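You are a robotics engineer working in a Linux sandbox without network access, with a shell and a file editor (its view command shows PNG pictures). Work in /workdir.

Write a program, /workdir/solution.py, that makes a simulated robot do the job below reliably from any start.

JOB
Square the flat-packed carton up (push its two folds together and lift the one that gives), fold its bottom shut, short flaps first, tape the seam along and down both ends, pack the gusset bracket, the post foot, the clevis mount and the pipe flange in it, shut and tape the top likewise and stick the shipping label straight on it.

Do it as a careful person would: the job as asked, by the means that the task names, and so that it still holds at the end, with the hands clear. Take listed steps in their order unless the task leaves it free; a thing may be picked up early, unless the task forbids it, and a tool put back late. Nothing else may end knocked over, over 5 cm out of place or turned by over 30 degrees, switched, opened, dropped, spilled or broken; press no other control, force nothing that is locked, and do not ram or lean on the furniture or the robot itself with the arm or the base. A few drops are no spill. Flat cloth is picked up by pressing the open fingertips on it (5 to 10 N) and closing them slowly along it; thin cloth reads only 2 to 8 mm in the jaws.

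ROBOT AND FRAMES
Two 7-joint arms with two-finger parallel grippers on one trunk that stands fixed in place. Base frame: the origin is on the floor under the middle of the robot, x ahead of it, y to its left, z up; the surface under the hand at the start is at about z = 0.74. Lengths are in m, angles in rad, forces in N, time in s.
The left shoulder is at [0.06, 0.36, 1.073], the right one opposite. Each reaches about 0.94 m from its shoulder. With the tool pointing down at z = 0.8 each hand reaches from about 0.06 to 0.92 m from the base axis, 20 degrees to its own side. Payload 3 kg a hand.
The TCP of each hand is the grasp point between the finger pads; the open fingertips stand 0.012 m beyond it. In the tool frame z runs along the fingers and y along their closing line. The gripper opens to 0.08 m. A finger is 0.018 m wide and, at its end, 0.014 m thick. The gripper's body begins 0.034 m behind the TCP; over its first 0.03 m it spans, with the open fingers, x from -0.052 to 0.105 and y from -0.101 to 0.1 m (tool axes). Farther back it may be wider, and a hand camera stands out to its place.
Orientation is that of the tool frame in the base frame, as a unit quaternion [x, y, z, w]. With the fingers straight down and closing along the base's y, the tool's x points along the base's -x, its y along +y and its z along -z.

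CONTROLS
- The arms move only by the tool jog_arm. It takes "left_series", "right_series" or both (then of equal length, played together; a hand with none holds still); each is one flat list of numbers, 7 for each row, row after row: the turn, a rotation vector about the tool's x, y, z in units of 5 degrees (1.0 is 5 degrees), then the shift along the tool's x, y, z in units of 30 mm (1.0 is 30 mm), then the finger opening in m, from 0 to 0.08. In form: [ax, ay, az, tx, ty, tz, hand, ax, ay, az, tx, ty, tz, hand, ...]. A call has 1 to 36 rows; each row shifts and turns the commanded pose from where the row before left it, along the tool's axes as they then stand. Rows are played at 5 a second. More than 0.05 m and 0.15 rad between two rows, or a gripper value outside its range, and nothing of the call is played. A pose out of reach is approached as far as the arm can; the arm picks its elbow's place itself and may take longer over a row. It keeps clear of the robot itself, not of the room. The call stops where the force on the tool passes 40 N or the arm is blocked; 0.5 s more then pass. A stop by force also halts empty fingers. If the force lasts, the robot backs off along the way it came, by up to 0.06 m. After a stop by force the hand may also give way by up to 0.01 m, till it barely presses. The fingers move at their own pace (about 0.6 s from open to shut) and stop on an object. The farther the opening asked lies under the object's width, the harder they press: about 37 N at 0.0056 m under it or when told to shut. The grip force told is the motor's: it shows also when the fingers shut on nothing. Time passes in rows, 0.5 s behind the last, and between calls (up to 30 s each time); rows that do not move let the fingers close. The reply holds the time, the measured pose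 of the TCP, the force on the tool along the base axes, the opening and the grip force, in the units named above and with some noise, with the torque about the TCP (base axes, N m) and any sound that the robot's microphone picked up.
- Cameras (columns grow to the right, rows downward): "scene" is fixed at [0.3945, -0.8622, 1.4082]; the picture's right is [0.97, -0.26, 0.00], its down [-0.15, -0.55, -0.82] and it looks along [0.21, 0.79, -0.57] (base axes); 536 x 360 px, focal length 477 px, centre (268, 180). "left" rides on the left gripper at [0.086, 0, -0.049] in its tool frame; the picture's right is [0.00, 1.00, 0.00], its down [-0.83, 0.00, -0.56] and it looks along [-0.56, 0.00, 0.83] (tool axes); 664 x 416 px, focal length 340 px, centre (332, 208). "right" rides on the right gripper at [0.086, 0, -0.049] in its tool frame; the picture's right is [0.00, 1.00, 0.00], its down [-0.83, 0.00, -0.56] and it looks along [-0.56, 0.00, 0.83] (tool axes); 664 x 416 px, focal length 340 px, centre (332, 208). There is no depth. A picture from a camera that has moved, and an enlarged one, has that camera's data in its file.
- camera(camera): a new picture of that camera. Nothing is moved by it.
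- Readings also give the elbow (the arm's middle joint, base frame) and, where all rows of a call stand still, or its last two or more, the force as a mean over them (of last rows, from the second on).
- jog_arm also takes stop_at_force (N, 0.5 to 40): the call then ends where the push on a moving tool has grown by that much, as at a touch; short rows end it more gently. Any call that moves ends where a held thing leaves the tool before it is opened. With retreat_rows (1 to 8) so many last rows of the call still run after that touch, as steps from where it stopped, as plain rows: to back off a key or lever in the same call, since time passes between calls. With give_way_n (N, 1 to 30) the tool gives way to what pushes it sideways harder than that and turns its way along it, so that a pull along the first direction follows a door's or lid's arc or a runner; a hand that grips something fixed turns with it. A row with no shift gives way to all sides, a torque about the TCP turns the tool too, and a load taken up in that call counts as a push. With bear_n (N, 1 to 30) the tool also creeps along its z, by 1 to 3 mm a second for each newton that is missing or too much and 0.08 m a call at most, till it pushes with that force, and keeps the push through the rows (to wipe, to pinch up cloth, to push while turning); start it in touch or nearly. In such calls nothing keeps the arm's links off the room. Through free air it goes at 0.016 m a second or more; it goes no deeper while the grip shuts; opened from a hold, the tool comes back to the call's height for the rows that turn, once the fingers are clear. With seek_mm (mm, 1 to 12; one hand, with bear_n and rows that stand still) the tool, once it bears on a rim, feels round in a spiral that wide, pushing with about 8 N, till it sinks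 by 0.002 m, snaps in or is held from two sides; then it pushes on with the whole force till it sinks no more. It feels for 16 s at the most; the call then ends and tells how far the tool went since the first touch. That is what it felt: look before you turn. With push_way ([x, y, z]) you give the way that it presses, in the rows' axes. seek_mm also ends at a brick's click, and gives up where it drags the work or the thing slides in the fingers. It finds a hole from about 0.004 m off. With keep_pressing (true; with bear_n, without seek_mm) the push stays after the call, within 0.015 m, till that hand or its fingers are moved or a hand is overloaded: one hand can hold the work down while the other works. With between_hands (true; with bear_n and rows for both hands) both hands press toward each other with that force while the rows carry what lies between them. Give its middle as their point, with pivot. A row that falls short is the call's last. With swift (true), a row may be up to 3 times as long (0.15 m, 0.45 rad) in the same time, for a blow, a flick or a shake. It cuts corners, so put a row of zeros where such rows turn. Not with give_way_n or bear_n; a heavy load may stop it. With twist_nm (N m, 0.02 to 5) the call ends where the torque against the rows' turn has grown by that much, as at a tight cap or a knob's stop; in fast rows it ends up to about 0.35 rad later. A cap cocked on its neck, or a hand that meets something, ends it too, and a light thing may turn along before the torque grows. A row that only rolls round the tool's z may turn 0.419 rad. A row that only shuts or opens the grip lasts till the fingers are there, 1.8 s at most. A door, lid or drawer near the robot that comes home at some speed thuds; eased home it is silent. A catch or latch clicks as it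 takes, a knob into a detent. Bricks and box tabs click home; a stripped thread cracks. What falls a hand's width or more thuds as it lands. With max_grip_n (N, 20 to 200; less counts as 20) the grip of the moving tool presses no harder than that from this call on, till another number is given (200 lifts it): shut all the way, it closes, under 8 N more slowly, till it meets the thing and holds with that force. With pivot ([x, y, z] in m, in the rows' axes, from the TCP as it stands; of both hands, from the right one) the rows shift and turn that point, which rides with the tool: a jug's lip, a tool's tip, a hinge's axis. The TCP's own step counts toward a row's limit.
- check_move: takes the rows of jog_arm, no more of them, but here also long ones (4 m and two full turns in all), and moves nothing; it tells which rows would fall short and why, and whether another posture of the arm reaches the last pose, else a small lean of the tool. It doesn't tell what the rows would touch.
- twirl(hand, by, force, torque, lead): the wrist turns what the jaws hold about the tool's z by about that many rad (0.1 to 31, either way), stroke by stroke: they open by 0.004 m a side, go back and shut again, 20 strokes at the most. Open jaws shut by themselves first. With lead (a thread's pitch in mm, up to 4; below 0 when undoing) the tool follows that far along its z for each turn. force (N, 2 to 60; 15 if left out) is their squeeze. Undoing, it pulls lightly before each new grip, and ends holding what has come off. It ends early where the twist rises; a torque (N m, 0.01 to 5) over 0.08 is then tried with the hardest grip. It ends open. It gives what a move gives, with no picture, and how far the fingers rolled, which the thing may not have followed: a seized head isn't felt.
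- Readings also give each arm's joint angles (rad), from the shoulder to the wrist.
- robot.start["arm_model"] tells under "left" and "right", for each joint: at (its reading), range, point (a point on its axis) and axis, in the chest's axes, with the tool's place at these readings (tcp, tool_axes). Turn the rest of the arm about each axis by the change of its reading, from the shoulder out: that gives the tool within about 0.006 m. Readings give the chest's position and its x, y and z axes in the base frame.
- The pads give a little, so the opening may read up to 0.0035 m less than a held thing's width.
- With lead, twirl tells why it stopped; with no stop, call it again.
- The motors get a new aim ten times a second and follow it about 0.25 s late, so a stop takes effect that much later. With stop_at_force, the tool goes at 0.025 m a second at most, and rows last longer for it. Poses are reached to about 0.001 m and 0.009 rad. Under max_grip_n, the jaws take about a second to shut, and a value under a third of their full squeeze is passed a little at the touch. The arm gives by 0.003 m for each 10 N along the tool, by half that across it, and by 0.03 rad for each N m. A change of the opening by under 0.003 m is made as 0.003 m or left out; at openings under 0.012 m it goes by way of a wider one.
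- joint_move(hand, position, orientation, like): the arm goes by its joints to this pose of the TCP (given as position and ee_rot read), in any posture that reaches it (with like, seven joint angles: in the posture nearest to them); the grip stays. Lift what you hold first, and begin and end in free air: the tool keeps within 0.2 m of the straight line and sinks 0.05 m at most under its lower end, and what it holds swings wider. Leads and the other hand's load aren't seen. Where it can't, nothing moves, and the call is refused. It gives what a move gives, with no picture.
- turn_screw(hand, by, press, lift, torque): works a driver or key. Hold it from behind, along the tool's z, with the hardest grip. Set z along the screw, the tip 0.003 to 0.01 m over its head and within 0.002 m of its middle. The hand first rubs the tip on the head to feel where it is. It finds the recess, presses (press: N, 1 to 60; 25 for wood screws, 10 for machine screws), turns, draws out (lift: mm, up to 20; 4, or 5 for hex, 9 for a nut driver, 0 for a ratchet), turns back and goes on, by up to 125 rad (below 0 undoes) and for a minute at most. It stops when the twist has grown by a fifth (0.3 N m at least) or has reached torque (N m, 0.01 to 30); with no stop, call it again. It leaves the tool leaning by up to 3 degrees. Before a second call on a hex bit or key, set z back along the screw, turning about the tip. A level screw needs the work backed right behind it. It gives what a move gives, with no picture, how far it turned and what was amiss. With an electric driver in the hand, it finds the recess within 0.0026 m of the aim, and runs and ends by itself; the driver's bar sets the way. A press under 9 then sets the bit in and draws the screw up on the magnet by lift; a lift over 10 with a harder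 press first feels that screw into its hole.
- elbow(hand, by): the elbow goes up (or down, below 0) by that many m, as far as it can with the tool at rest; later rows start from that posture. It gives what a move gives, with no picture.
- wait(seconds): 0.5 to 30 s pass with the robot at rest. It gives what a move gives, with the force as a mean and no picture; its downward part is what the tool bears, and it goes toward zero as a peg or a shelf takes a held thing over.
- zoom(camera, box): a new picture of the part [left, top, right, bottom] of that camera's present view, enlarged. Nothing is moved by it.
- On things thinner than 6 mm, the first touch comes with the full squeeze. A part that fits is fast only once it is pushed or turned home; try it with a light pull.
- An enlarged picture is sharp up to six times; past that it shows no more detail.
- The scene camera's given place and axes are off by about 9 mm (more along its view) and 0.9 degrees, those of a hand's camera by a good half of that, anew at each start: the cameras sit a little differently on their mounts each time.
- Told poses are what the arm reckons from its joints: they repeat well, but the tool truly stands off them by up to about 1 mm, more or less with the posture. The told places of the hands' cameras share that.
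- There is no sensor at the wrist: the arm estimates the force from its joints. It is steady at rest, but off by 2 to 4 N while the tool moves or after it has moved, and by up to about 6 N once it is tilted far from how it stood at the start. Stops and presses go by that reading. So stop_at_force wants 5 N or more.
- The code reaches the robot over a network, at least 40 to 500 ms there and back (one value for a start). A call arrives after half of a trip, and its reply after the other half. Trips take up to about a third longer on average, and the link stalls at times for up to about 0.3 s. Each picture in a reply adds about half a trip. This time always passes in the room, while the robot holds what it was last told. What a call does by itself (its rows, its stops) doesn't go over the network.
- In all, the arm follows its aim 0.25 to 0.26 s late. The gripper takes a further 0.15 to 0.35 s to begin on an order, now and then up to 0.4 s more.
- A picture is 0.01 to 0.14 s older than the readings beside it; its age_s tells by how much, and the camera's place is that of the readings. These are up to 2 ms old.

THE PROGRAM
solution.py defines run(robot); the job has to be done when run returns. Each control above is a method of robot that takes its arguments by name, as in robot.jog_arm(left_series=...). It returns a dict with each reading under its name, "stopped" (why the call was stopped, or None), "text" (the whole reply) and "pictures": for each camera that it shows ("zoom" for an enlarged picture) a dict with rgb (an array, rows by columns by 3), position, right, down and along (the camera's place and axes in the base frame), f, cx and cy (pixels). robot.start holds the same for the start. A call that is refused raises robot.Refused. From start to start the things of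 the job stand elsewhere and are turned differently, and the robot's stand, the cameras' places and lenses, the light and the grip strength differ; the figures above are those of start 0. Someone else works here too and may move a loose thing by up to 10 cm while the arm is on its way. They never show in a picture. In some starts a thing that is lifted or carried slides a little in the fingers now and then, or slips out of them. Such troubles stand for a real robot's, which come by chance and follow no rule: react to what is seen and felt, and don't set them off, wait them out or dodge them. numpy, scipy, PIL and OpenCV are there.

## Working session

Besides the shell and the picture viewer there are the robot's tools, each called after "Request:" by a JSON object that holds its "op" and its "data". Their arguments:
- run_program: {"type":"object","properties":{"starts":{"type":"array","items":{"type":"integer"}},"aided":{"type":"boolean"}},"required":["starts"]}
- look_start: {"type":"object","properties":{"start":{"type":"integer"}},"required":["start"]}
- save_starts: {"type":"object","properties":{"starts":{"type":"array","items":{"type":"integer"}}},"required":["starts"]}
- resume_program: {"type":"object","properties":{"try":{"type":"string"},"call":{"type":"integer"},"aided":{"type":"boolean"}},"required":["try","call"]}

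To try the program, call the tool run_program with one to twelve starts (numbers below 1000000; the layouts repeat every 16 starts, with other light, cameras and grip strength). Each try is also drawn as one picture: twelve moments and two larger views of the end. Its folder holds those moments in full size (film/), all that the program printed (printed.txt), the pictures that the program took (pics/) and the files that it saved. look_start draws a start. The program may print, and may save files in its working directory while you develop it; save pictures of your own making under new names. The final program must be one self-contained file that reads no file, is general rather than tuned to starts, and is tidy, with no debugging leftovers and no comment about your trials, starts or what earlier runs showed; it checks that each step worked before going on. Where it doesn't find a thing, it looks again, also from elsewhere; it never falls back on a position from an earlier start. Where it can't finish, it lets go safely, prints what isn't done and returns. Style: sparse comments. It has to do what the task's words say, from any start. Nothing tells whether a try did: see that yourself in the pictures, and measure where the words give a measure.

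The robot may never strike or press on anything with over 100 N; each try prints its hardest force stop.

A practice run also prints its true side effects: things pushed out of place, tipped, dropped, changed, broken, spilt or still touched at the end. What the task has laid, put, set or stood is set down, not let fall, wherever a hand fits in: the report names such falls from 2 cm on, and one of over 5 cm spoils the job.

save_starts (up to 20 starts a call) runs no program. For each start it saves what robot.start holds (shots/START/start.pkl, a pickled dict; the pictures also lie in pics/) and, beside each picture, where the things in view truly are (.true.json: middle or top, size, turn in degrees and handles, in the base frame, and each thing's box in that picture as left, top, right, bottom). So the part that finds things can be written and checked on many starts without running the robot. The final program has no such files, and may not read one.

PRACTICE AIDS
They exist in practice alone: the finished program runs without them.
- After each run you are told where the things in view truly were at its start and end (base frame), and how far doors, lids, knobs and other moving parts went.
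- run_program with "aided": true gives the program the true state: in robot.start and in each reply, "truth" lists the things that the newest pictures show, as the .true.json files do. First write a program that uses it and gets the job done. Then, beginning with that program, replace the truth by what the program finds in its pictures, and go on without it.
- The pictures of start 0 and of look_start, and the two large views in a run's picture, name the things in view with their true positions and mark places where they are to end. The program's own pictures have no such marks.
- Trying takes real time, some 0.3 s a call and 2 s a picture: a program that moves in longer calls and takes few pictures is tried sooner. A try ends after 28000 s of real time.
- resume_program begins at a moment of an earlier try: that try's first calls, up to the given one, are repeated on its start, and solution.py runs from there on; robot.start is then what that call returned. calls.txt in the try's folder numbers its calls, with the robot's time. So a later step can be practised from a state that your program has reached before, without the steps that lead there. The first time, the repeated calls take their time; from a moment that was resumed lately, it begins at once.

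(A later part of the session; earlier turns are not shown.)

```bash
cd /workdir && cat src/40_job.py | sed -n 330,790p
```

```text
        def go(step, *way):
            hands.go(step=step, **dict(zip(HANDS, map(list, zip(*way)))))

        hands.above(**dict(zip(HANDS, poses(0, -.016))))
        go(.045, poses(0, -.016, .03))
        go(.008, poses(0, -.016))
        go(.005, poses(0))
        go(.012, *[poses(corner, lift=np.clip(corner - 32, 0, 8) * .0004) for corner in [*range(4, 85, 4), *range(78, 31, -6)]])
        hands.go(step=.02, **{hand: (hands.aim[hand][0] + turn @ vec(0, .02 * side, .01),) for hand, side in SIDE.items()})
        self.look_at_lying(vec(*self.lying[:3], 36))

    def open_up(self):
        for _ in range(3):
            if apart(self.lying, self.opening_place) < .02 and abs(self.lying[2] - self.opening_place[2]) < 6:
                break
            self.slide_flat()
        try:
            self.unfold()
        except Trouble:
            self.look_at_lying(vec(*self.lying[:3], 20))
            raise
        if self.lying[3] < 25:
            raise Trouble('the carton has not opened')

    def stand_up(self):
        """Takes the carton by the upper of its bottom flaps and stands it bottom up on the work place."""
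        hands, (_, _, yaw, corner) = self.hands, self.lying
        along, depth = along_fold(self.lying), rot(Z, yaw) @ Y
        point = (at_height(self.lying, TABLE + 1.5 * BOARD + SHORT * sin(corner) + .012)
                 + along * (SHORT * cos(corner) + LONG / 2 - .04) - depth * (HALF_WALL + .055))
        axes = rot(Z, yaw) @ rot(X, 62) @ down()
        hands.above(right=(point - .05 * depth, axes, .07))
        hands.go(right=(point - .055 * depth + .005 * Z,))
        hands.go(right=[(point - .005 * Z,), (point, axes, .035)], step=.02)
        hands.grip(right=0)
        try:
            if not hands.holds('right', BOARD):
                raise Trouble('the flap is not gripped')
            goal = self.work + rot(Z, WORK_YAW) @ vec(SHORT * cos(corner) / 2 - .04, SHORT * sin(corner) / 2, TABLE + .232)
            hands.go(right=[(point + .08 * Z,), (point + .17 * Z, rot(Z, yaw) @ rot(X, 35) @ down()),
                            (goal + .04 * Z, down(WORK_YAW))], step=.025, turn=6)
            hands.go(right=(goal - .015 * Z,), step=.006, feel=6)
        finally:
            hands.grip(right=.05)
            hands.go(right=(hands.aim['right'][0] - .07 * hands.aim['right'][1][:, 2],))
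        self.look_at_box(Box(0, *self.work[:2], WORK_YAW, corner))

    def shear(self):
        """Holds the two short flaps and bends the corners past square and back."""
        hands, box = self.hands, self.box

        def pose(hand, share, corner, lean=10, out=.056, opening=0.):
            side, yaw = -SIDE[hand], box.yaw + (WORK_YAW - 4 - box.yaw) * share
            turn = rot(Z, yaw + corner - 90)
            point = (box.centre + (self.work - box.centre) * share + rot(Z, yaw) @ vec(side * LONG / 2, 0, box.rim - BOARD)
                     + turn @ vec(side * (BOARD / 2 + out * sin(lean)), 0, out * cos(lean)))
            return point, turn @ rot(Y, side * lean) @ down(90 * side), opening

        def go(step, *way):
            hands.go(step=step, turn=6, **{hand: [pose(hand, *point) for point in way] for hand in HANDS})

        hands.above(**{hand: pose(hand, 0, box.corner, 0, .15, .05) for hand in reversed(HANDS)})
        go(.025, (0, box.corner, 0, .056, .05))
        try:
            go(.02, (0, box.corner, 0, .056, .02), *[(0, box.corner, 0)] * 2, (0, box.corner))
            if not all(hands.holds(hand, BOARD) for hand in HANDS):
                raise Trouble('the short flaps are not gripped')
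            go(.02, *[(share, box.corner + (130 - box.corner) * share) for share in np.linspace(0, 1, 13)])
            go(.002, *[(1, 142)] * 3)
            go(.02, *[(1, corner) for corner in np.linspace(142, 94, 7)])
        finally:
            hands.grip(left=.04, right=.04)
        go(.02, (1, 94, 10, .13, .04))

    def out_of_square(self, pictures=None):
        box = self.box
        return ((not 86 < box.corner < 98 or apart(box.centre, self.work) > .025 or abs(box.yaw - WORK_YAW) > 7)
                and 'the carton does not stand square on the work place')

    def bend_square(self):
        self.work_on_box(self.shear, lambda: [Box(0, *self.work[:2], WORK_YAW, 90, *self.box.values()[4:]), self.box],
                         self.out_of_square)

    def square_up(self):
        self.attempt(self.open_up)
        self.attempt(self.stand_up)
        self.bend_square()

    # ------------------------------------------------------------ the flaps

    def spread(self, sides, far):
        """Bends two opposite flaps outward so far that they stay out of the hands' way."""
        hands, box = self.hands, self.box

        def poses(angle, out, gap=0., lean=15):
            return {hand: box.on_flap(side, max(0, box.flaps[side]) if angle is None else angle, out, gap,
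                                      lean * (.6 if side == FAR else 1) if side != BACK else min(lean, 13), face=-1) for hand, side in zip(HANDS, sides)}

        def go(step, *way):
            hands.go(step=step, **{hand: [point[hand] for point in way] for hand in HANDS})

        hands.above(**poses(None, .15, .01, 18))
        go(.03, poses(None, .11, .006, 18), poses(None, .058, .006, 18))
        go(.012, *[poses(-angle, .055, lean=15 + max(0, angle - 90) / 4) for angle in np.linspace(0, far, 14)])
        go(.02, *[poses(-angle, .055) for angle in (100, 80, 50, 30)], poses(-10, .15, lean=20))

    def fold_short_flaps(self):
        hands, box = self.hands, self.box
        ways = {}
        for hand, side, lean in (('left', NEAR, 24), ('right', FAR, 14)):
            def pose(angle, out, more=0.):
                return box.on_flap(side, angle, under_flap(angle, lean, out) + more, lean=lean)
            first = min(box.flaps[side], 20) - np.interp(box.flaps[side], (-69, 0), (7, 14))
            ways[hand] = ([pose(first, .065, .025), pose(first, .065, .003)],
                          [pose(angle, .06 - max(angle, 0) * .00012) for angle in np.linspace(first, 120, 18)],
                          [pose(angle, .047) for angle in (90, 65, 40)] + [pose(10, .15)])
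        hands.above(**{hand: way[0][0] for hand, way in ways.items()})
        for k, step in enumerate((.03, .012, .02)):
            hands.go(step=step, **{hand: way[k] for hand, way in ways.items()})

    def fold_long_flaps(self):
        """The left hand holds the short flaps under the front one, then folds the back one and stays on the seam."""
        hands, box = self.hands, self.box

        def front(angle, out=.06, more=0.):
            return box.on_flap(FRONT, angle, under_flap(angle, 32, out) + more, lean=32, along=-.06, opening=.04)

        def back(angle, out=.06, more=0., gap=0.):
            lean = np.interp(angle, (0, 80), (22, 0))
            axes = rot(Z, box.yaw) @ rot(X, -lean) @ rot(Y, -20) @ down()
            point, upright, _ = box.on_flap(BACK, angle, under_flap(angle, lean, out) + more, gap, along=-.075)
            return by_tip(point + upright @ PAD, axes, PAD + .032 * Y, .05)

        def behind(pose, side):
            first = min(box.flaps[side], 10) - 7
            return [pose(first + 16, more=.05), pose(first, more=.02), pose(first, more=.003)]

        def arc(pose, side, end):
            return [pose(angle, .066 - max(0, angle + 20) * .00022) for angle in np.linspace(min(box.flaps[side], 10) - 5, end, 15)]

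        def over(along, across, above):
            return by_tip(box.at(along, across, above), down(box.yaw - 90), PAD, .08)

        hands.above(right=front(-25, .2), left=over(0, .048, .15))
        hands.go(step=.03, left=over(0, .048, .07 if box.flaps[BACK] < 0 else .1), right=behind(front, FRONT))
        if box.flaps[BACK] < 0:
            hands.go(step=.008, left=over(0, .048, .0055))
        hands.go(step=.012, right=arc(front, FRONT, 60))
        hands.go(step=.02, left=[over(0, .055, .09), over(-.02, .14, .13)], right=[front(60, .049), front(75, .045)])
        hands.go(step=.004, right=front(85, .043))
        hands.go(step=.03, left=[back(-30, .17)] + behind(back, BACK))
        hands.go(step=.012, left=arc(back, BACK, 75))
        hands.go(step=.004, left=[back(85, .045), back(90, .045, gap=-.004)])
        hands.go(step=.02, right=[front(60), front(0, .15)])

    def spread_until(self, sides, far):
        self.work_on_box(lambda: self.spread(sides, far), lambda: [self.box.having(-far / 2, *sides), self.box],
                         lambda _: max(self.box.flaps[side] for side in sides) > 20 - far / 2 and 'a flap is not spread')

    def shut_short_flaps(self):
        self.work_on_box(self.fold_short_flaps, lambda: [self.box.having(60, NEAR, FAR), self.box],
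                         lambda _: min(self.box.flaps[NEAR], self.box.flaps[FAR]) < 30 and 'a short flap is not folded')

    # ------------------------------------------------------------ taping

    def look_for_gun(self):
        near = ('right', at_height(self.gun, 1.1) - .14 * X, at_height(self.gun, TABLE), 0)
        self.gun = self.seek('tape gun', find_gun, [near] + RIGHT_VIEWS + [WORK_VIEW])

    def gun_grip(self, place):
        pose = placed([GUN_GRIP], *place)[0], down(place[2]) @ rot(Y, GUN_TILT), .05
        return shifted(pose, np.clip(.002 - headroom(relief(self.crates, []), pose), 0, .012) * Z, .05)

    def take_gun(self):
        """Gives the roller's place in the frame of a tool that stands square to the gun."""
        hands = self.hands
        self.look_for_gun()
        pose = self.gun_grip(self.gun)
        hands.swing('right', at_height(pose[0], 1.02), pose[1])
        hands.go(right=[shifted(pose, .1 * Z, .08)] * 3)
        place, found = refit(GUN_RED, self.gun, [hands.picture('right')], Picture.scarlet)
        if found < .35 or apart(place, self.gun) > .012:
            raise Trouble('the tape gun is not where it was')
        self.gun, pose = place, self.gun_grip(place)
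        hands.go(right=shifted(pose, .04 * Z, .05))
        hands.go(right=pose, step=.01, feel=10)
        hands.grip(right=0)
        if not hands.holds('right', HANDLE):
            hands.grip(right=.05)
            raise Trouble('the tape gun is not gripped')
        if self.gun_rest is None:
            self.gun_rest = place
        return down(place[2]).T @ (placed([GUN_ROLLER], *place)[0] - hands.aim['right'][0])

    def raise_gun(self, roller):
        """Brings the gun roller down over the carton's far end and gives its droop in the fingers."""
        hands, box = self.hands, self.box
        hands.go(right=(hands.aim['right'][0] + .22 * Z,), step=.03)
        hands.go(right=[(box.at(.11, 0, .07), rot(Z, box.yaw) @ frame(Y, X))] * 3, tip=roller, turn=6)
        droop = gun_droop(hands.picture('right'))
        if not hands.holds('right', HANDLE) or droop is None or not -24 < droop < 14:
            raise Trouble('the tape gun has slipped')
        return droop

    def run_tape(self, roller, droop):
        """Up the far wall, along the seam and down the near wall, where tilting the gun cuts the tape."""
        hands, box = self.hands, self.box
        ahead, shift, roller = rot(Z, box.yaw) @ X, np.zeros(3), rot(Y, droop) @ roller
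        grip, width = hands.reply['right_finger_force'], hands.opening('right')

        def roll(step, *way):
            hands.go(right=[(box.at(along, 0, above) + shift, rot(Z, box.yaw) @ rot(Y, -lean) @ frame(Y, X) @ rot(Y, -droop))
                            for along, above, lean in way], tip=roller, step=step, turn=4 if step < .02 else 6)

        def press_on_wall(along, above, lean, depth):
            """Until the arm gives way, or the gun prises the fingers apart, by some millimetres at the roller."""
            inward = -np.sign(along) * ahead
            for _ in range(6):
                roll(.003, (along, above, lean))
                give = (by_tip(*hands.aim['right'][:2], -roller)[0] - by_tip(*hands.pose('right'), -roller)[0]) @ inward
                give += (hands.opening('right') - width) / .016 * abs(hands.aim['right'][1][2] @ roller)
                shift[:] += inward * (depth - give)
                if give > .6 * depth:
                    return
            raise Trouble('the roller does not meet the wall')

        def press_on_top(unloaded):
            for _ in range(6):
                roll(.002, (.099, .015, 8))
                load = hands.force('right')[2] - unloaded
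                if 4 < load < 15:
                    return
                shift[2] += np.clip((load - 9) / 3500, -.002, .004)
            raise Trouble('the roller does not meet the top')

        def on_back_flap(gap):
            return shifted(box.on_flap(BACK, 90, .024, gap, lean=40), at_height(shift, 0), .08)

        far, near = np.interp(grip, (20, 28), (-54, -28)), np.interp(grip, (20, 26), (66, 58))    # a weak grip needs a short lever
        roll(.02, (.135, .025, -12), (.133, -.041, -28), (.129, -.041, far))
        unloaded, rips = hands.force('right')[2], hands.rips
        try:
            press_on_wall(.118, -.041, far, .0055)
            roll(.004, (.118, .019, far))
            if hands.rips == rips:
                raise Trouble('the tape has not taken')
            roll(.003, (.114, .02, -10), (.104, .02, 8))
            press_on_top(unloaded)
            roll(.004, (.045, .015, 8))
            hands.go(left=[(box.at(-.08, 0, .04),), (box.at(-.09, .1, .06),), (box.at(-.05, .12, .06), on_back_flap(0)[1]),
                           on_back_flap(.02)], step=.03)
            hands.go(left=on_back_flap(-.002), step=.004)
            roll(.006, (-.096, .016, 15))
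            shift[2] = 0
            roll(.003, (-.109, .019, 25), (-.123, .016, 40), (-.129, .006, 52), (-.127, -.004, 56), (-.122, -.005, near))
            press_on_wall(-.114, -.006, near, .0075)
            roll(.004, (-.114, -.04, near))
            roll(.003, (-.115, -.041, 53), (-.116, -.042, 47), (-.118, -.042, 40))
            roll(.008, (-.151, -.037, 40))
        finally:
            self.tear_off(roller)

    def tear_off(self, roller):
        """Takes the gun up and away while the left hand still holds the carton."""
        hands, box = self.hands, self.box
        along, _, above = rot(Z, box.yaw).T @ (by_tip(*hands.pose('right'), -roller)[0] - box.at(0, 0))
        along = np.sign(along) * max(abs(along), .14) if above < .008 else along
        upright = rot(Z, box.yaw) @ rot(Y, -15 * (along < 0)) @ frame(Y, X)
        hands.go(right=[(box.at(along, 0, above),), (box.at(along, 0, .04), upright), (box.at(min(along, .1), -.06, .12),)],
                 tip=roller, step=.025, turn=6)

    def put_gun_back(self, roller):
        hands = self.hands
        hands.go(left=(hands.aim['left'][0] - .06 * hands.aim['left'][1][:, 2],), step=.02)
        hands.withdraw('left')
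        if hands.holds('right', HANDLE):
            hands.go(right=(self.box.at(.08, -.15, .1), rot(Z, self.box.yaw) @ frame(Y, X)), tip=roller)
            self.lay_gun()

    def lay_gun(self):
        hands = self.hands
        point, axes = self.gun_grip(self.gun_rest)[0], down(self.gun_rest[2])
        hands.go(right=(point + .3 * Z, axes), turn=6)
        hands.go(right=(point + .08 * Z,), step=.03)
        droop = gun_droop(hands.picture('right'))
        hands.go(right=(point + .02 * Z, axes @ rot(Y, -np.clip(10 if droop is None else droop, -GUN_TILT, 10))), step=.015)
        hands.go(right=(point - .005 * Z,), step=.004, feel=6)
        hands.grip(right=.05)
        hands.go(right=(point + .15 * Z,))
        self.gun, self.gun_rest = self.gun_rest, None

    def fetch_gun(self):
        """Brings a gun that has slipped from the fingers back to its place."""
        self.look_for_gun()
        if apart(self.gun, self.gun_rest) > .02 or abs(wrap(self.gun[2] - self.gun_rest[2])) > 12:
            self.take_gun()
            self.hands.go(right=(self.hands.aim['right'][0] + .25 * Z,), step=.03)
            self.lay_gun()
        self.gun_rest = None

    def shut_and_tape(self):
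        self.fold_long_flaps()
        self.box = self.box.having(90, *SIDES)
        self.follow_box(self.side_view('right', self.box.at(0, 0, -.05)))
        roller = self.attempt(self.take_gun)
        try:
            self.run_tape(roller, self.raise_gun(roller))
        finally:
            self.put_gun_back(roller)

    def untaped(self, pictures):
        return min(self.box.flaps[FRONT], self.box.flaps[BACK]) < 75 and 'the long flaps are not held shut'

    def shut(self):
        self.shut_short_flaps()
        self.work_on_box(self.shut_and_tape, lambda: [self.box.having(90, *SIDES), self.box.having(45, *SIDES), self.box],
                         self.untaped)
        if self.gun_rest is not None:
            self.attempt(self.fetch_gun)

    def shut_bottom(self):
        self.spread_until((BACK, FRONT), 110)
        if self.out_of_square():
            self.bend_square()
        self.shut()

    # ------------------------------------------------------------ turning over and packing

    def quarter_turn(self):
        """The right hand turns the carton a quarter, far end down, about a fingertip of the left one."""
        hands, box = self.hands, self.box
        start, goal, roll = at_height(box.centre, box.middle), at_height(self.work, TABLE + LONG / 2 + BOARD), 55
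        if box.turns:
            start += rot(Z, box.yaw) @ vec(-.037, 0, .01)
            goal, roll = self.work + rot(Z, WORK_YAW) @ vec(.01, 0, TABLE + .089), 80

        def poses(point, share, gap):
            turn = rot(Z, box.yaw + (WORK_YAW - box.yaw) * share)
            across = turn @ Y * (SHORT / 2 + BOARD + gap)
            level = rot(Y, 70) @ down()
            return {'right': by_tip(point - across, turn @ rot(Y, 90 * share - roll) @ rot(Z, -90) @ level, vec(.009, 0, .012), .06),
                    'left': by_tip(point + across, turn @ rot(Z, 102) @ level, vec(.009, -.012, .012), 0)}

        def go(step, *way):
            hands.go(step=step, turn=6, **{hand: [point[hand] for point in way] for hand in HANDS})

        hands.above(**poses(start, 0, .03))
        go(.03, poses(start, 0, .02))
        go(.006, poses(start, 0, .004))
        go(.003, poses(start, 0, -.003))
        go(.015, *[poses(at_height(start + (goal - start) * share, TABLE + .18), share, -.003) for share in np.linspace(0, 1, 16)],
           poses(goal + .01 * Z, 1, -.003))
        go(.004, poses(goal - .001 * Z, 1, -.003))
        go(.005, poses(goal, 1, .004), poses(goal, 1, .025))

    def turn_upright(self):
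        def expected():
            states = [Box(n, *self.work[:2], WORK_YAW, 90, *(STRAIGHT if n else SHUT)) for n in range(3)]
            return sorted(states, key=lambda box: abs(box.turns - self.box.turns - .9))

        self.work = self.packing_place
        while self.box.turns < 2:
            turns = self.box.turns
            self.work_on_box(self.quarter_turn, expected, lambda _: self.box.turns <= turns and 'the carton has not turned')

    def pack_part(self, name):
        hands, kind = self.hands, PARTS[name]
        grip = self.choose_grip(name, self.parts[name], self.heights(name, self.box), True)
        if grip is None:
            self.park(name)
            grip = self.choose_grip(name, self.parts[name], self.heights(name, self.box), True)
        self.take_part(name, grip)
        self.follow_box(hands.picture('right'))
        box = self.box
        self.carry(name, (self.parts[name][2] + grip[0], box.yaw - 90), grip[1], box.at(*kind.slot), box.rim + .095,
                   rot(rot(Z, box.yaw) @ Y, -12 * np.sign(kind.slot[0])))
        hands.go(left=(box.at(*kind.slot, .01),), step=.025)
        hands.go(left=(box.at(*kind.slot, -.053),), step=.005, feel=6)
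        if hands.pose('left')[0][2] > box.rim - .03:
            raise Trouble(f'the {name} does not go down into the carton')
        hands.grip(left=kind.width + .01)
        self.packed.append(name)
        del self.parts[name]
        self.leave_part(.12)

    def pack(self):
        self.turn_upright()
        self.spread_until((BACK, FRONT), 135)
        self.spread_until((NEAR, FAR), 135)
        for name in PARTS:
            self.handle(self.pack_part, name)
        self.look_at_box(self.box)

    # ------------------------------------------------------------ the label

    def take_label(self):
        hands = self.hands
        near = ('left', at_height(self.label, 1.04) - .15 * X, at_height(self.label, CRATE_TOP), 0)
        self.label = self.seek('label', find_label, [near] + LEFT_VIEWS)
        axes, ahead = slant(self.label[2]), rot(Z, self.label[2]) @ X
        pose = by_tip(at_height(self.label, CRATE_TOP + .0005) - .041 * ahead, axes, FINGERTIP, .04)
        hands.swing('left', pose[0] - .08 * ahead + .2 * Z, axes, elbow=30)
        hands.go(left=shifted(pose, -.06 * ahead, .04), step=.03)
        hands.go(left=pose, step=.01)
        for forward, up, opening in ((.002, .004, .02), (.005, .012, .006), (.006, .015, 0), (.006, .015, 0)):
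            with contextlib.suppress(Slip):    # the label comes and goes at the pads till they are shut
                hands.go(left=shifted(pose, forward * ahead + up * Z, opening), step=.004)
        hands.go(left=shifted(pose, .04 * Z), step=.006)
        hands.go(left=shifted(pose, .15 * Z), step=.008)
        hands.picture('left')

    def lay_label(self):
        """Its free end touches first and is pressed on by the right hand before the left lets go."""
        hands, box = self.hands, self.box
        across, ahead = .035, rot(Z, box.yaw) @ X

        def held(angle, length=.096):
            return by_tip(box.at(.057 - length * cos(angle), across, .002 + length * sin(angle)), slant(box.yaw), FINGERTIP)

        def finger(along, above):
            return by_tip(box.at(along, across, .0135 + above), rot(Z, box.yaw) @ rot(Y, 20) @ down(180), PAD, .035)

        hands.go(left=shifted(held(55), .04 * Z), step=.03)
        hands.picture('right')
        hands.picture('left')
        hands.go(left=[held(angle) for angle in range(55, 29, -5)] + [held(angle, .095) for angle in (25, 20, 15, 12)], step=.005)
        hands.swing('right', box.at(.15, -.1, .22), finger(0, 0)[1])
        hands.picture('right')
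        hands.go(right=[finger(.07, .08), finger(.045, .01)], step=.02)
        hands.go(right=[finger(.045, -.004), finger(.045, .006), finger(.015, .006), finger(.015, -.004)], step=.003)
        hands.grip(left=.012)
        point = hands.aim['left'][0]
        hands.go(left=[(point - .02 * ahead,), (point - .05 * ahead + .01 * Z,)], step=.004)
        hands.go(left=(point + rot(Z, box.yaw) @ vec(-.11, .1, .11),), step=.03)
        for along in (-.015, -.045):
            hands.go(right=[finger(along + .03, .01), finger(along, .01), finger(along, -.004)], step=.004)
        hands.go(right=finger(-.04, .1), step=.02)

    def stick_label(self):
        self.take_label()
        self.lay_label()
        self.look_at_box(self.box)

    def steps(self):
        return [('finding the things', self.survey), ('making room', self.make_room), ('squaring the carton up', self.square_up),
                ('shutting and taping the bottom', self.shut_bottom), ('packing the parts', self.pack),
                ('shutting and taping the top', self.shut), ('sticking the label on', self.stick_label)]


def run(robot):
    job = Job(robot)
    steps = job.steps()
    try:
        while steps:
            steps[0][1]()
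            steps.pop(0)
    except (Trouble, robot.Refused) as trouble:
        print(f'Stopped: {trouble}. Not done: {"; ".join(name for name, _ in steps)}.')
    job.hands.withdraw()
```

```bash
cd /workdir && cat src/10_base.py src/28_box.py src/30_robot.py
```

```text
"""Squares up a flat-packed carton, tapes its bottom, packs four parts, tapes its top and labels it."""
import contextlib
import itertools
import re

import cv2
import numpy as np
from scipy.spatial.transform import Rotation

X, Y, Z = np.eye(3)
HANDS = ('left', 'right')
SIDE = {'left': 1, 'right': -1}
TABLE = .74


class Trouble(Exception):
    """A step did not come out as it should."""


class Slip(Trouble):
    """What a hand held has left its fingers."""


# ---------------------------------------------------------------- geometry (angles in degrees)

def vec(*values):
    return np.array(values, float)


def unit(v):
    return np.asarray(v, float) / np.linalg.norm(v)


def sin(angle):
    return np.sin(np.radians(angle))


def cos(angle):
    return np.cos(np.radians(angle))


def heading(v):
    return np.degrees(np.arctan2(v[1], v[0]))


def wrap(angle, period=360):
    return (angle + period / 2) % period - period / 2


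def rot(axis, angle):
    k = np.cross(np.eye(3), axis)
    return np.eye(3) + sin(angle) * k + (1 - cos(angle)) * k @ k


def frame(z, y):
    z = unit(z)
    y = unit(y - z * np.dot(y, z))
    return np.column_stack([np.cross(y, z), y, z])


def down(yaw=0):
    """Fingers straight down; at yaw 0 they close along y and the camera is on the robot's side."""
    return rot(Z, yaw) @ np.diag([-1., 1, -1])


def at_height(p, z):
    return vec(p[0], p[1], z)


def block(xs, ys, zs):
    return np.array(list(itertools.product(xs, ys, zs)), float)


def cylinder(x, y, radius, zs):
    return np.array([(x + radius * cos(a), y + radius * sin(a), z) for a in range(0, 360, 15) for z in zs])


def placed(solids, x, y, yaw):
    turn = rot(Z, yaw).T
    return [solid @ turn + (x, y, TABLE) for solid in solids]


# ---------------------------------------------------------------- the standing carton and the room round it

PAD = vec(0, 0, .003)
FINGERTIP = vec(0, 0, .012)


class Box:
    """The opened carton. It stands bottom up (0), on its end (1) or upright (2), by the quarter turns made."""

    def __init__(self, turns, x, y, yaw, corner=90., *flaps):
        self.turns, self.centre, self.yaw, self.corner = turns, vec(x, y, 0), yaw, corner
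        self.flaps = dict(zip(SIDES, flaps or STRAIGHT))
        self.middle = TABLE + (FLAP + HALF_WALL, LONG / 2 + BOARD, HALF_WALL + BOARD / 2)[turns]
        self.rim = self.middle + HALF_WALL + .0008

    def values(self):
        return vec(*self.centre[:2], self.yaw, self.corner, *self.flaps.values())

    def having(self, angle, *sides):
        box = Box(self.turns, *self.values())
        box.flaps.update(dict.fromkeys(sides, angle))
        return box

    def solids(self):
        axes = rot(Z, self.yaw) @ rot(Y, -90 * (self.turns == 1))
        solids = carton_solids(self.corner, self.flaps.values(), SHUT if self.turns else STRAIGHT)
        return [solid @ axes.T + at_height(self.centre, self.middle) for solid in solids]

    def at(self, along, across, above=0.):
        return self.centre + rot(Z, self.yaw) @ vec(along, across, self.rim + above)

    def on_flap(self, side, angle, out, gap=0., lean=20, opening=.06, along=0., face=1):
        """Both fingertips against a flap at this angle, `out` from its hinge, on its outer face (1) or inner (-1)."""
        turn = rot(Z, self.yaw + side + 180)
        half, lower = (LONG / 2, BOARD) if side in (NEAR, FAR) else (SHORT / 2, 0)
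        point = vec(-half - BOARD / 2, along, self.rim - lower) + rot(Y, angle) @ vec(-face * (.012 + gap), 0, out)
        return by_tip(self.centre + turn @ point, turn @ rot(Y, -lean) @ down(), PAD, opening)


def under_flap(angle, lean, out):
    """How far from the hinge the fingertips must stay for the fingers to clear the edge of a spread flap."""
    wedge = -angle - lean
    return max(out, FLAP - (.012 * cos(wedge) - .0085) / sin(wedge)) if wedge > 3 else out


def relief(crates, solids):
    """The heights of everything on the table, a little widened."""
    heights = np.where(crates, CRATE_TOP, TABLE)
    for solid in solids:
        heights = np.maximum(heights, stencil([solid], MAP[0, 0], heights.shape) * solid[:, 2].max())
    return cv2.dilate(heights, np.ones((3, 3)))


def hand_points(opening, margin=0.):
    """Points on the underside of a hand, in its tool frame."""
    across, both = np.linspace(-.1 - margin, .1 + margin, 21), vec(-1, 1)
    return np.vstack([block((-.022 - margin, 0, .022 + margin), across, [-.036]), block(both * (.033 + margin), across, (-.052, -.1)),
                      block([-.052 - margin], (-.017, 0, .017), [-.04]),
                      block((.06, .075, .09, .105 + margin), (-.022, 0, .022), (-.035, -.06, -.08)),
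                      block((-.009, .009), np.outer(both, opening / 2 + vec(0, .007, .014 + margin)).ravel(), [.012]),
                      block((-.01, .01), both * (opening / 2 + .021 + margin), [-.02])])


def headroom(heights, pose, margin=.003):
    points = hand_points(pose[2], margin) @ pose[1].T + pose[0]
    return np.min(points[:, 2] - heights[cell(points)])


# ---------------------------------------------------------------- arms and hands

SAFE = 1.07
JOINT_ROOM = vec(.1, .1, .1, .15, .1, .3, .5)
CAMERA_PLACE = vec(.086, 0, -.049)
CAMERA_AXES = np.column_stack([Y, unit((-.8275, 0, -.5614)), unit((-.5614, 0, .8275))])


class Arm:
    def __init__(self, model, chest, swing):
        self.home, self.limits, self.swing = vec(*model['at']), np.array(model['range']), swing
        self.points, self.axes = np.add(model['point'], chest), np.array([unit(axis) for axis in model['axis']])
        self.tcp, self.tool = np.add(model['tcp'], chest), Rotation.from_matrix(np.transpose(model['tool_axes'])).as_matrix()

    def forward(self, angles):
        turn, shift, points, axes = np.eye(3), np.zeros(3), [], []
        steps = Rotation.from_rotvec(self.axes * (angles - self.home)[:, None]).as_matrix()
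        for point, axis, step in zip(self.points, self.axes, steps):
            points.append(turn @ point + shift)
            axes.append(turn @ axis)
            turn, shift = turn @ step, shift + turn @ (point - step @ point)
        return turn @ self.tcp + shift, turn @ self.tool, np.array(points), np.array(axes)

    def approach(self, point, tool, angles, swing):
        """Joint angles for the pose, with the elbow leaning right by swing, and the miss that is left."""
        for _ in range(60):
            tcp, now, points, axes = self.forward(angles)
            line = unit(points[5] - points[0])
            side = unit(np.cross(line, Z))
            normal = side * cos(swing) - np.cross(side, line) * sin(swing)
            elbow = np.r_[np.cross(axes[:3], points[3] - points[:3]) @ normal, 0, 0, 0, 0]
            slopes = np.vstack([np.cross(axes, tcp - points).T, .3 * axes.T, .3 * elbow])
            miss = np.r_[point - tcp, .3 * Rotation.from_matrix(tool @ now.T).as_rotvec(),
                         .3 * (points[0] - points[3]) @ normal]
            if abs(miss).max() < 3e-4:
                break
            step = np.linalg.solve(slopes.T @ slopes + 3e-4 * np.eye(7), slopes.T @ miss)
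            angles = np.clip(angles + step * min(1, .25 / (abs(step).max() + 1e-9)), *self.limits.T)
        return angles, np.linalg.norm(miss[:6])

    def posture(self, point, tool, swing=None):
        swing = self.swing if swing is None else swing
        tries = [self.approach(point, tool, vec(0, .5, 0, 2, 0, 1.2, wrist), swing) for wrist in (0, -2.4, 1.4)]
        return min(tries, key=lambda t: max(t[1], .002) + 1e-4 * (abs(t[0][6] + .785) + abs(t[0][4])))

    def reaches(self, point, tool):
        angles, miss = self.posture(point, tool)
        return miss < .001 and angles[3] > .6 and (abs(angles[:, None] - self.limits).min(axis=1) > JOINT_ROOM).all()


def between(first, second, share):
    """The pose a share of the way from the first to the second, with the second's opening."""
    turn = Rotation.from_matrix(first[1].T @ second[1]).as_rotvec()
    return first[0] + (second[0] - first[0]) * share, first[1] @ Rotation.from_rotvec(turn * share).as_matrix(), second[2]


def by_tip(point, axes, tip, opening=None):
    return point - axes @ tip, axes, opening


def shifted(pose, shift, opening=None):
    return pose[0] + shift, pose[1], opening


class Hands:
    """Moves the hands through poses (point, axes, opening); what is None or left out stays as it is."""

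    def __init__(self, robot):
        self.robot, self.reply = robot, robot.start
        self.arms = {hand: Arm(robot.start['arm_model'][hand], robot.start['chest position'], swing)
                     for hand, swing in zip(HANDS, (0, 25))}
        self.cameras = {hand: Camera() for hand in HANDS}
        self.aim = {hand: (*self.pose(hand), .08) for hand in HANDS}
        self.divide, self.safe = -.15, SAFE
        self.rips = 0

    def pose(self, hand):
        return vec(*self.reply[hand + '_position']), Rotation.from_quat(self.reply[hand + '_ee_rot']).as_matrix()

    def force(self, hand):
        return vec(*self.reply[hand + '_force'])

    def opening(self, hand):
        return self.reply[hand + '_opening']

    def holds(self, hand, width):
        return max(width - .005, width * .4) < self.opening(hand) < width + .004

    def go(self, step=.045, turn=8, tip=np.zeros(3), feel=None, bear=None, **ways):
        """The tool point `tip` goes by rows of at most step and turn. Gives True where it ended at a felt touch."""
        ways = {hand: way if isinstance(way, list) else [way] for hand, way in ways.items()}
        last = {hand: by_tip(*self.aim[hand][:2], -tip, self.aim[hand][2]) for hand in ways}
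        rows = {hand: [] for hand in ways}
        for k in range(max(map(len, ways.values()))):
            goal, count = {}, 1
            for hand, way in ways.items():
                given = (*way[min(k, len(way) - 1)], None, None)
                goal[hand] = tuple(old if new is None else new for old, new in zip(last[hand], given))
                distance = np.linalg.norm(goal[hand][0] - last[hand][0])
                angle = Rotation.from_matrix(last[hand][1].T @ goal[hand][1]).magnitude()
                needed = max(distance / step, np.degrees(angle) / turn, (distance + angle * np.linalg.norm(tip)) / .048)
                count = max(count, int(np.ceil(needed - 1e-6)))
            for hand in ways:
                steps = [between(last[hand], goal[hand], (n + 1) / count) for n in range(count)]
                rows[hand] += [by_tip(point, axes, tip, opening) for point, axes, opening in steps]
            last = goal
        options = {name: value for name, value in (('stop_at_force', feel), ('bear_n', bear)) if value}
        return self.play(rows, options)

    def play(self, rows, options):
        """Where an arm falls a little short of a row, the rest is played from where it got."""
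        part = {hand: way[:36] for hand, way in rows.items()}
        series = {hand + '_series': self.series(hand, way) for hand, way in part.items()}
        self.reply = self.robot.jog_arm(**series, **options)
        text, stopped, played = self.reply['text'], self.reply['stopped'], min(map(len, part.values()))
        self.rips += ''.join(re.findall(r'heard:.*', text)).count('rip')
        hitch = re.search(r'(?:stopped in row|out of reach.*?row) (\d+).*', text)
        played = min(played, int(hitch[1])) if hitch else played
        for hand, way in part.items():
            unsure = hitch or stopped or 'bear_n' in options
            self.aim[hand] = (*self.pose(hand), way[played - 1][2]) if unsure else way[-1]
        if 'as much as was asked' in text:
            return True
        if 'left the tool' in text:
            raise Slip('what was held has left the fingers')
        if hitch or stopped:
            behind = max(np.linalg.norm(self.aim[hand][0] - way[played - 1][0]) for hand, way in part.items())
            if not hitch or not re.search('blocked|out of reach', hitch[0]) or behind > .035:
                raise Trouble(hitch[0] if hitch else stopped)
        rest = {hand: way[played:] for hand, way in rows.items() if way[played:]}
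        return bool(rest) and self.go(step=.049, turn=8.4, feel=options.get('stop_at_force'), bear=options.get('bear_n'), **rest)

    def series(self, hand, way):
        numbers = []
        for (point, axes, _), (goal, turned, opening) in zip([self.aim[hand]] + way, way):
            turn = np.degrees(Rotation.from_matrix(axes.T @ turned).as_rotvec())
            numbers += [*turn / 5, *axes.T @ (goal - point) / .03, opening]
        return [float(number) for number in numbers]

    def grip(self, **openings):
        self.go(**{hand: [(None, None, opening)] * 3 for hand, opening in openings.items()})

    def swing(self, hand, point, axes, elbow=None):
        """A move by the joints, through free air."""
        angles, _ = self.arms[hand].posture(point, axes, elbow)
        try:
            self.reply = self.robot.joint_move(hand=hand, position=point.tolist(), like=angles.tolist(),
                                               orientation=Rotation.from_matrix(axes).as_quat().tolist())
        except self.robot.Refused as refusal:
            raise Trouble(f'the {hand} arm cannot get there ({refusal})')
        self.aim[hand] = (*(self.pose(hand) if self.reply['stopped'] else (point, axes)), self.aim[hand][2])
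        if self.reply['stopped']:
            raise Trouble(self.reply['stopped'])

    def beside(self, hand, point, room=.22):
        side = SIDE[hand]
        return vec(point[0], self.divide + side * max(side * (point[1] - self.divide), room), max(point[2], self.safe))

    def withdraw(self, *hands, room=.22):
        """Straight up, then out to each hand's own side."""
        points = {hand: self.aim[hand][0] for hand in hands or HANDS}
        ways = {hand: [(at_height(point, max(point[2], self.safe - .02)),), (self.beside(hand, point, room),)]
                for hand, point in points.items() if np.linalg.norm(self.beside(hand, point, room) - point) > .005}
        try:
            if ways:
                self.go(**ways)
        except Trouble:
            for hand in ways:
                self.swing(hand, self.beside(hand, self.aim[hand][0], room), self.aim[hand][1])

    def above(self, **poses):
        self.withdraw(*poses)
        for hand in set(HANDS) - set(poses):
            self.withdraw(hand, room=.38)
        for hand, pose in poses.items():
            self.swing(hand, self.beside(hand, pose[0]), pose[1])
        self.go(**{hand: (at_height(pose[0], max(pose[0][2], self.safe - .02)), *pose[1:]) for hand, pose in poses.items()})

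    def picture(self, hand):
        return Picture(self.robot.camera(camera=hand)['pictures'][hand], self.cameras[hand])

    def view(self, hand, eye, target, yaw):
        """A picture of the target from the eye, or from as near to it as the arm gets with ease."""
        shoulder = at_height(self.arms[hand].points[0], eye[2])
        for _ in range(12):
            axes = frame(target - eye, rot(Z, yaw) @ Y)
            axes = np.column_stack([axes[:, 1], -axes[:, 0], axes[:, 2]]) @ CAMERA_AXES.T
            point = eye - axes @ CAMERA_PLACE
            if self.arms[hand].reaches(point, axes):
                break
            eye = eye + .025 * unit(shoulder - eye)
        self.swing(hand, point, axes)
        self.go(**{hand: [(None, None, .08)] * 2})
        return self.picture(hand)
```

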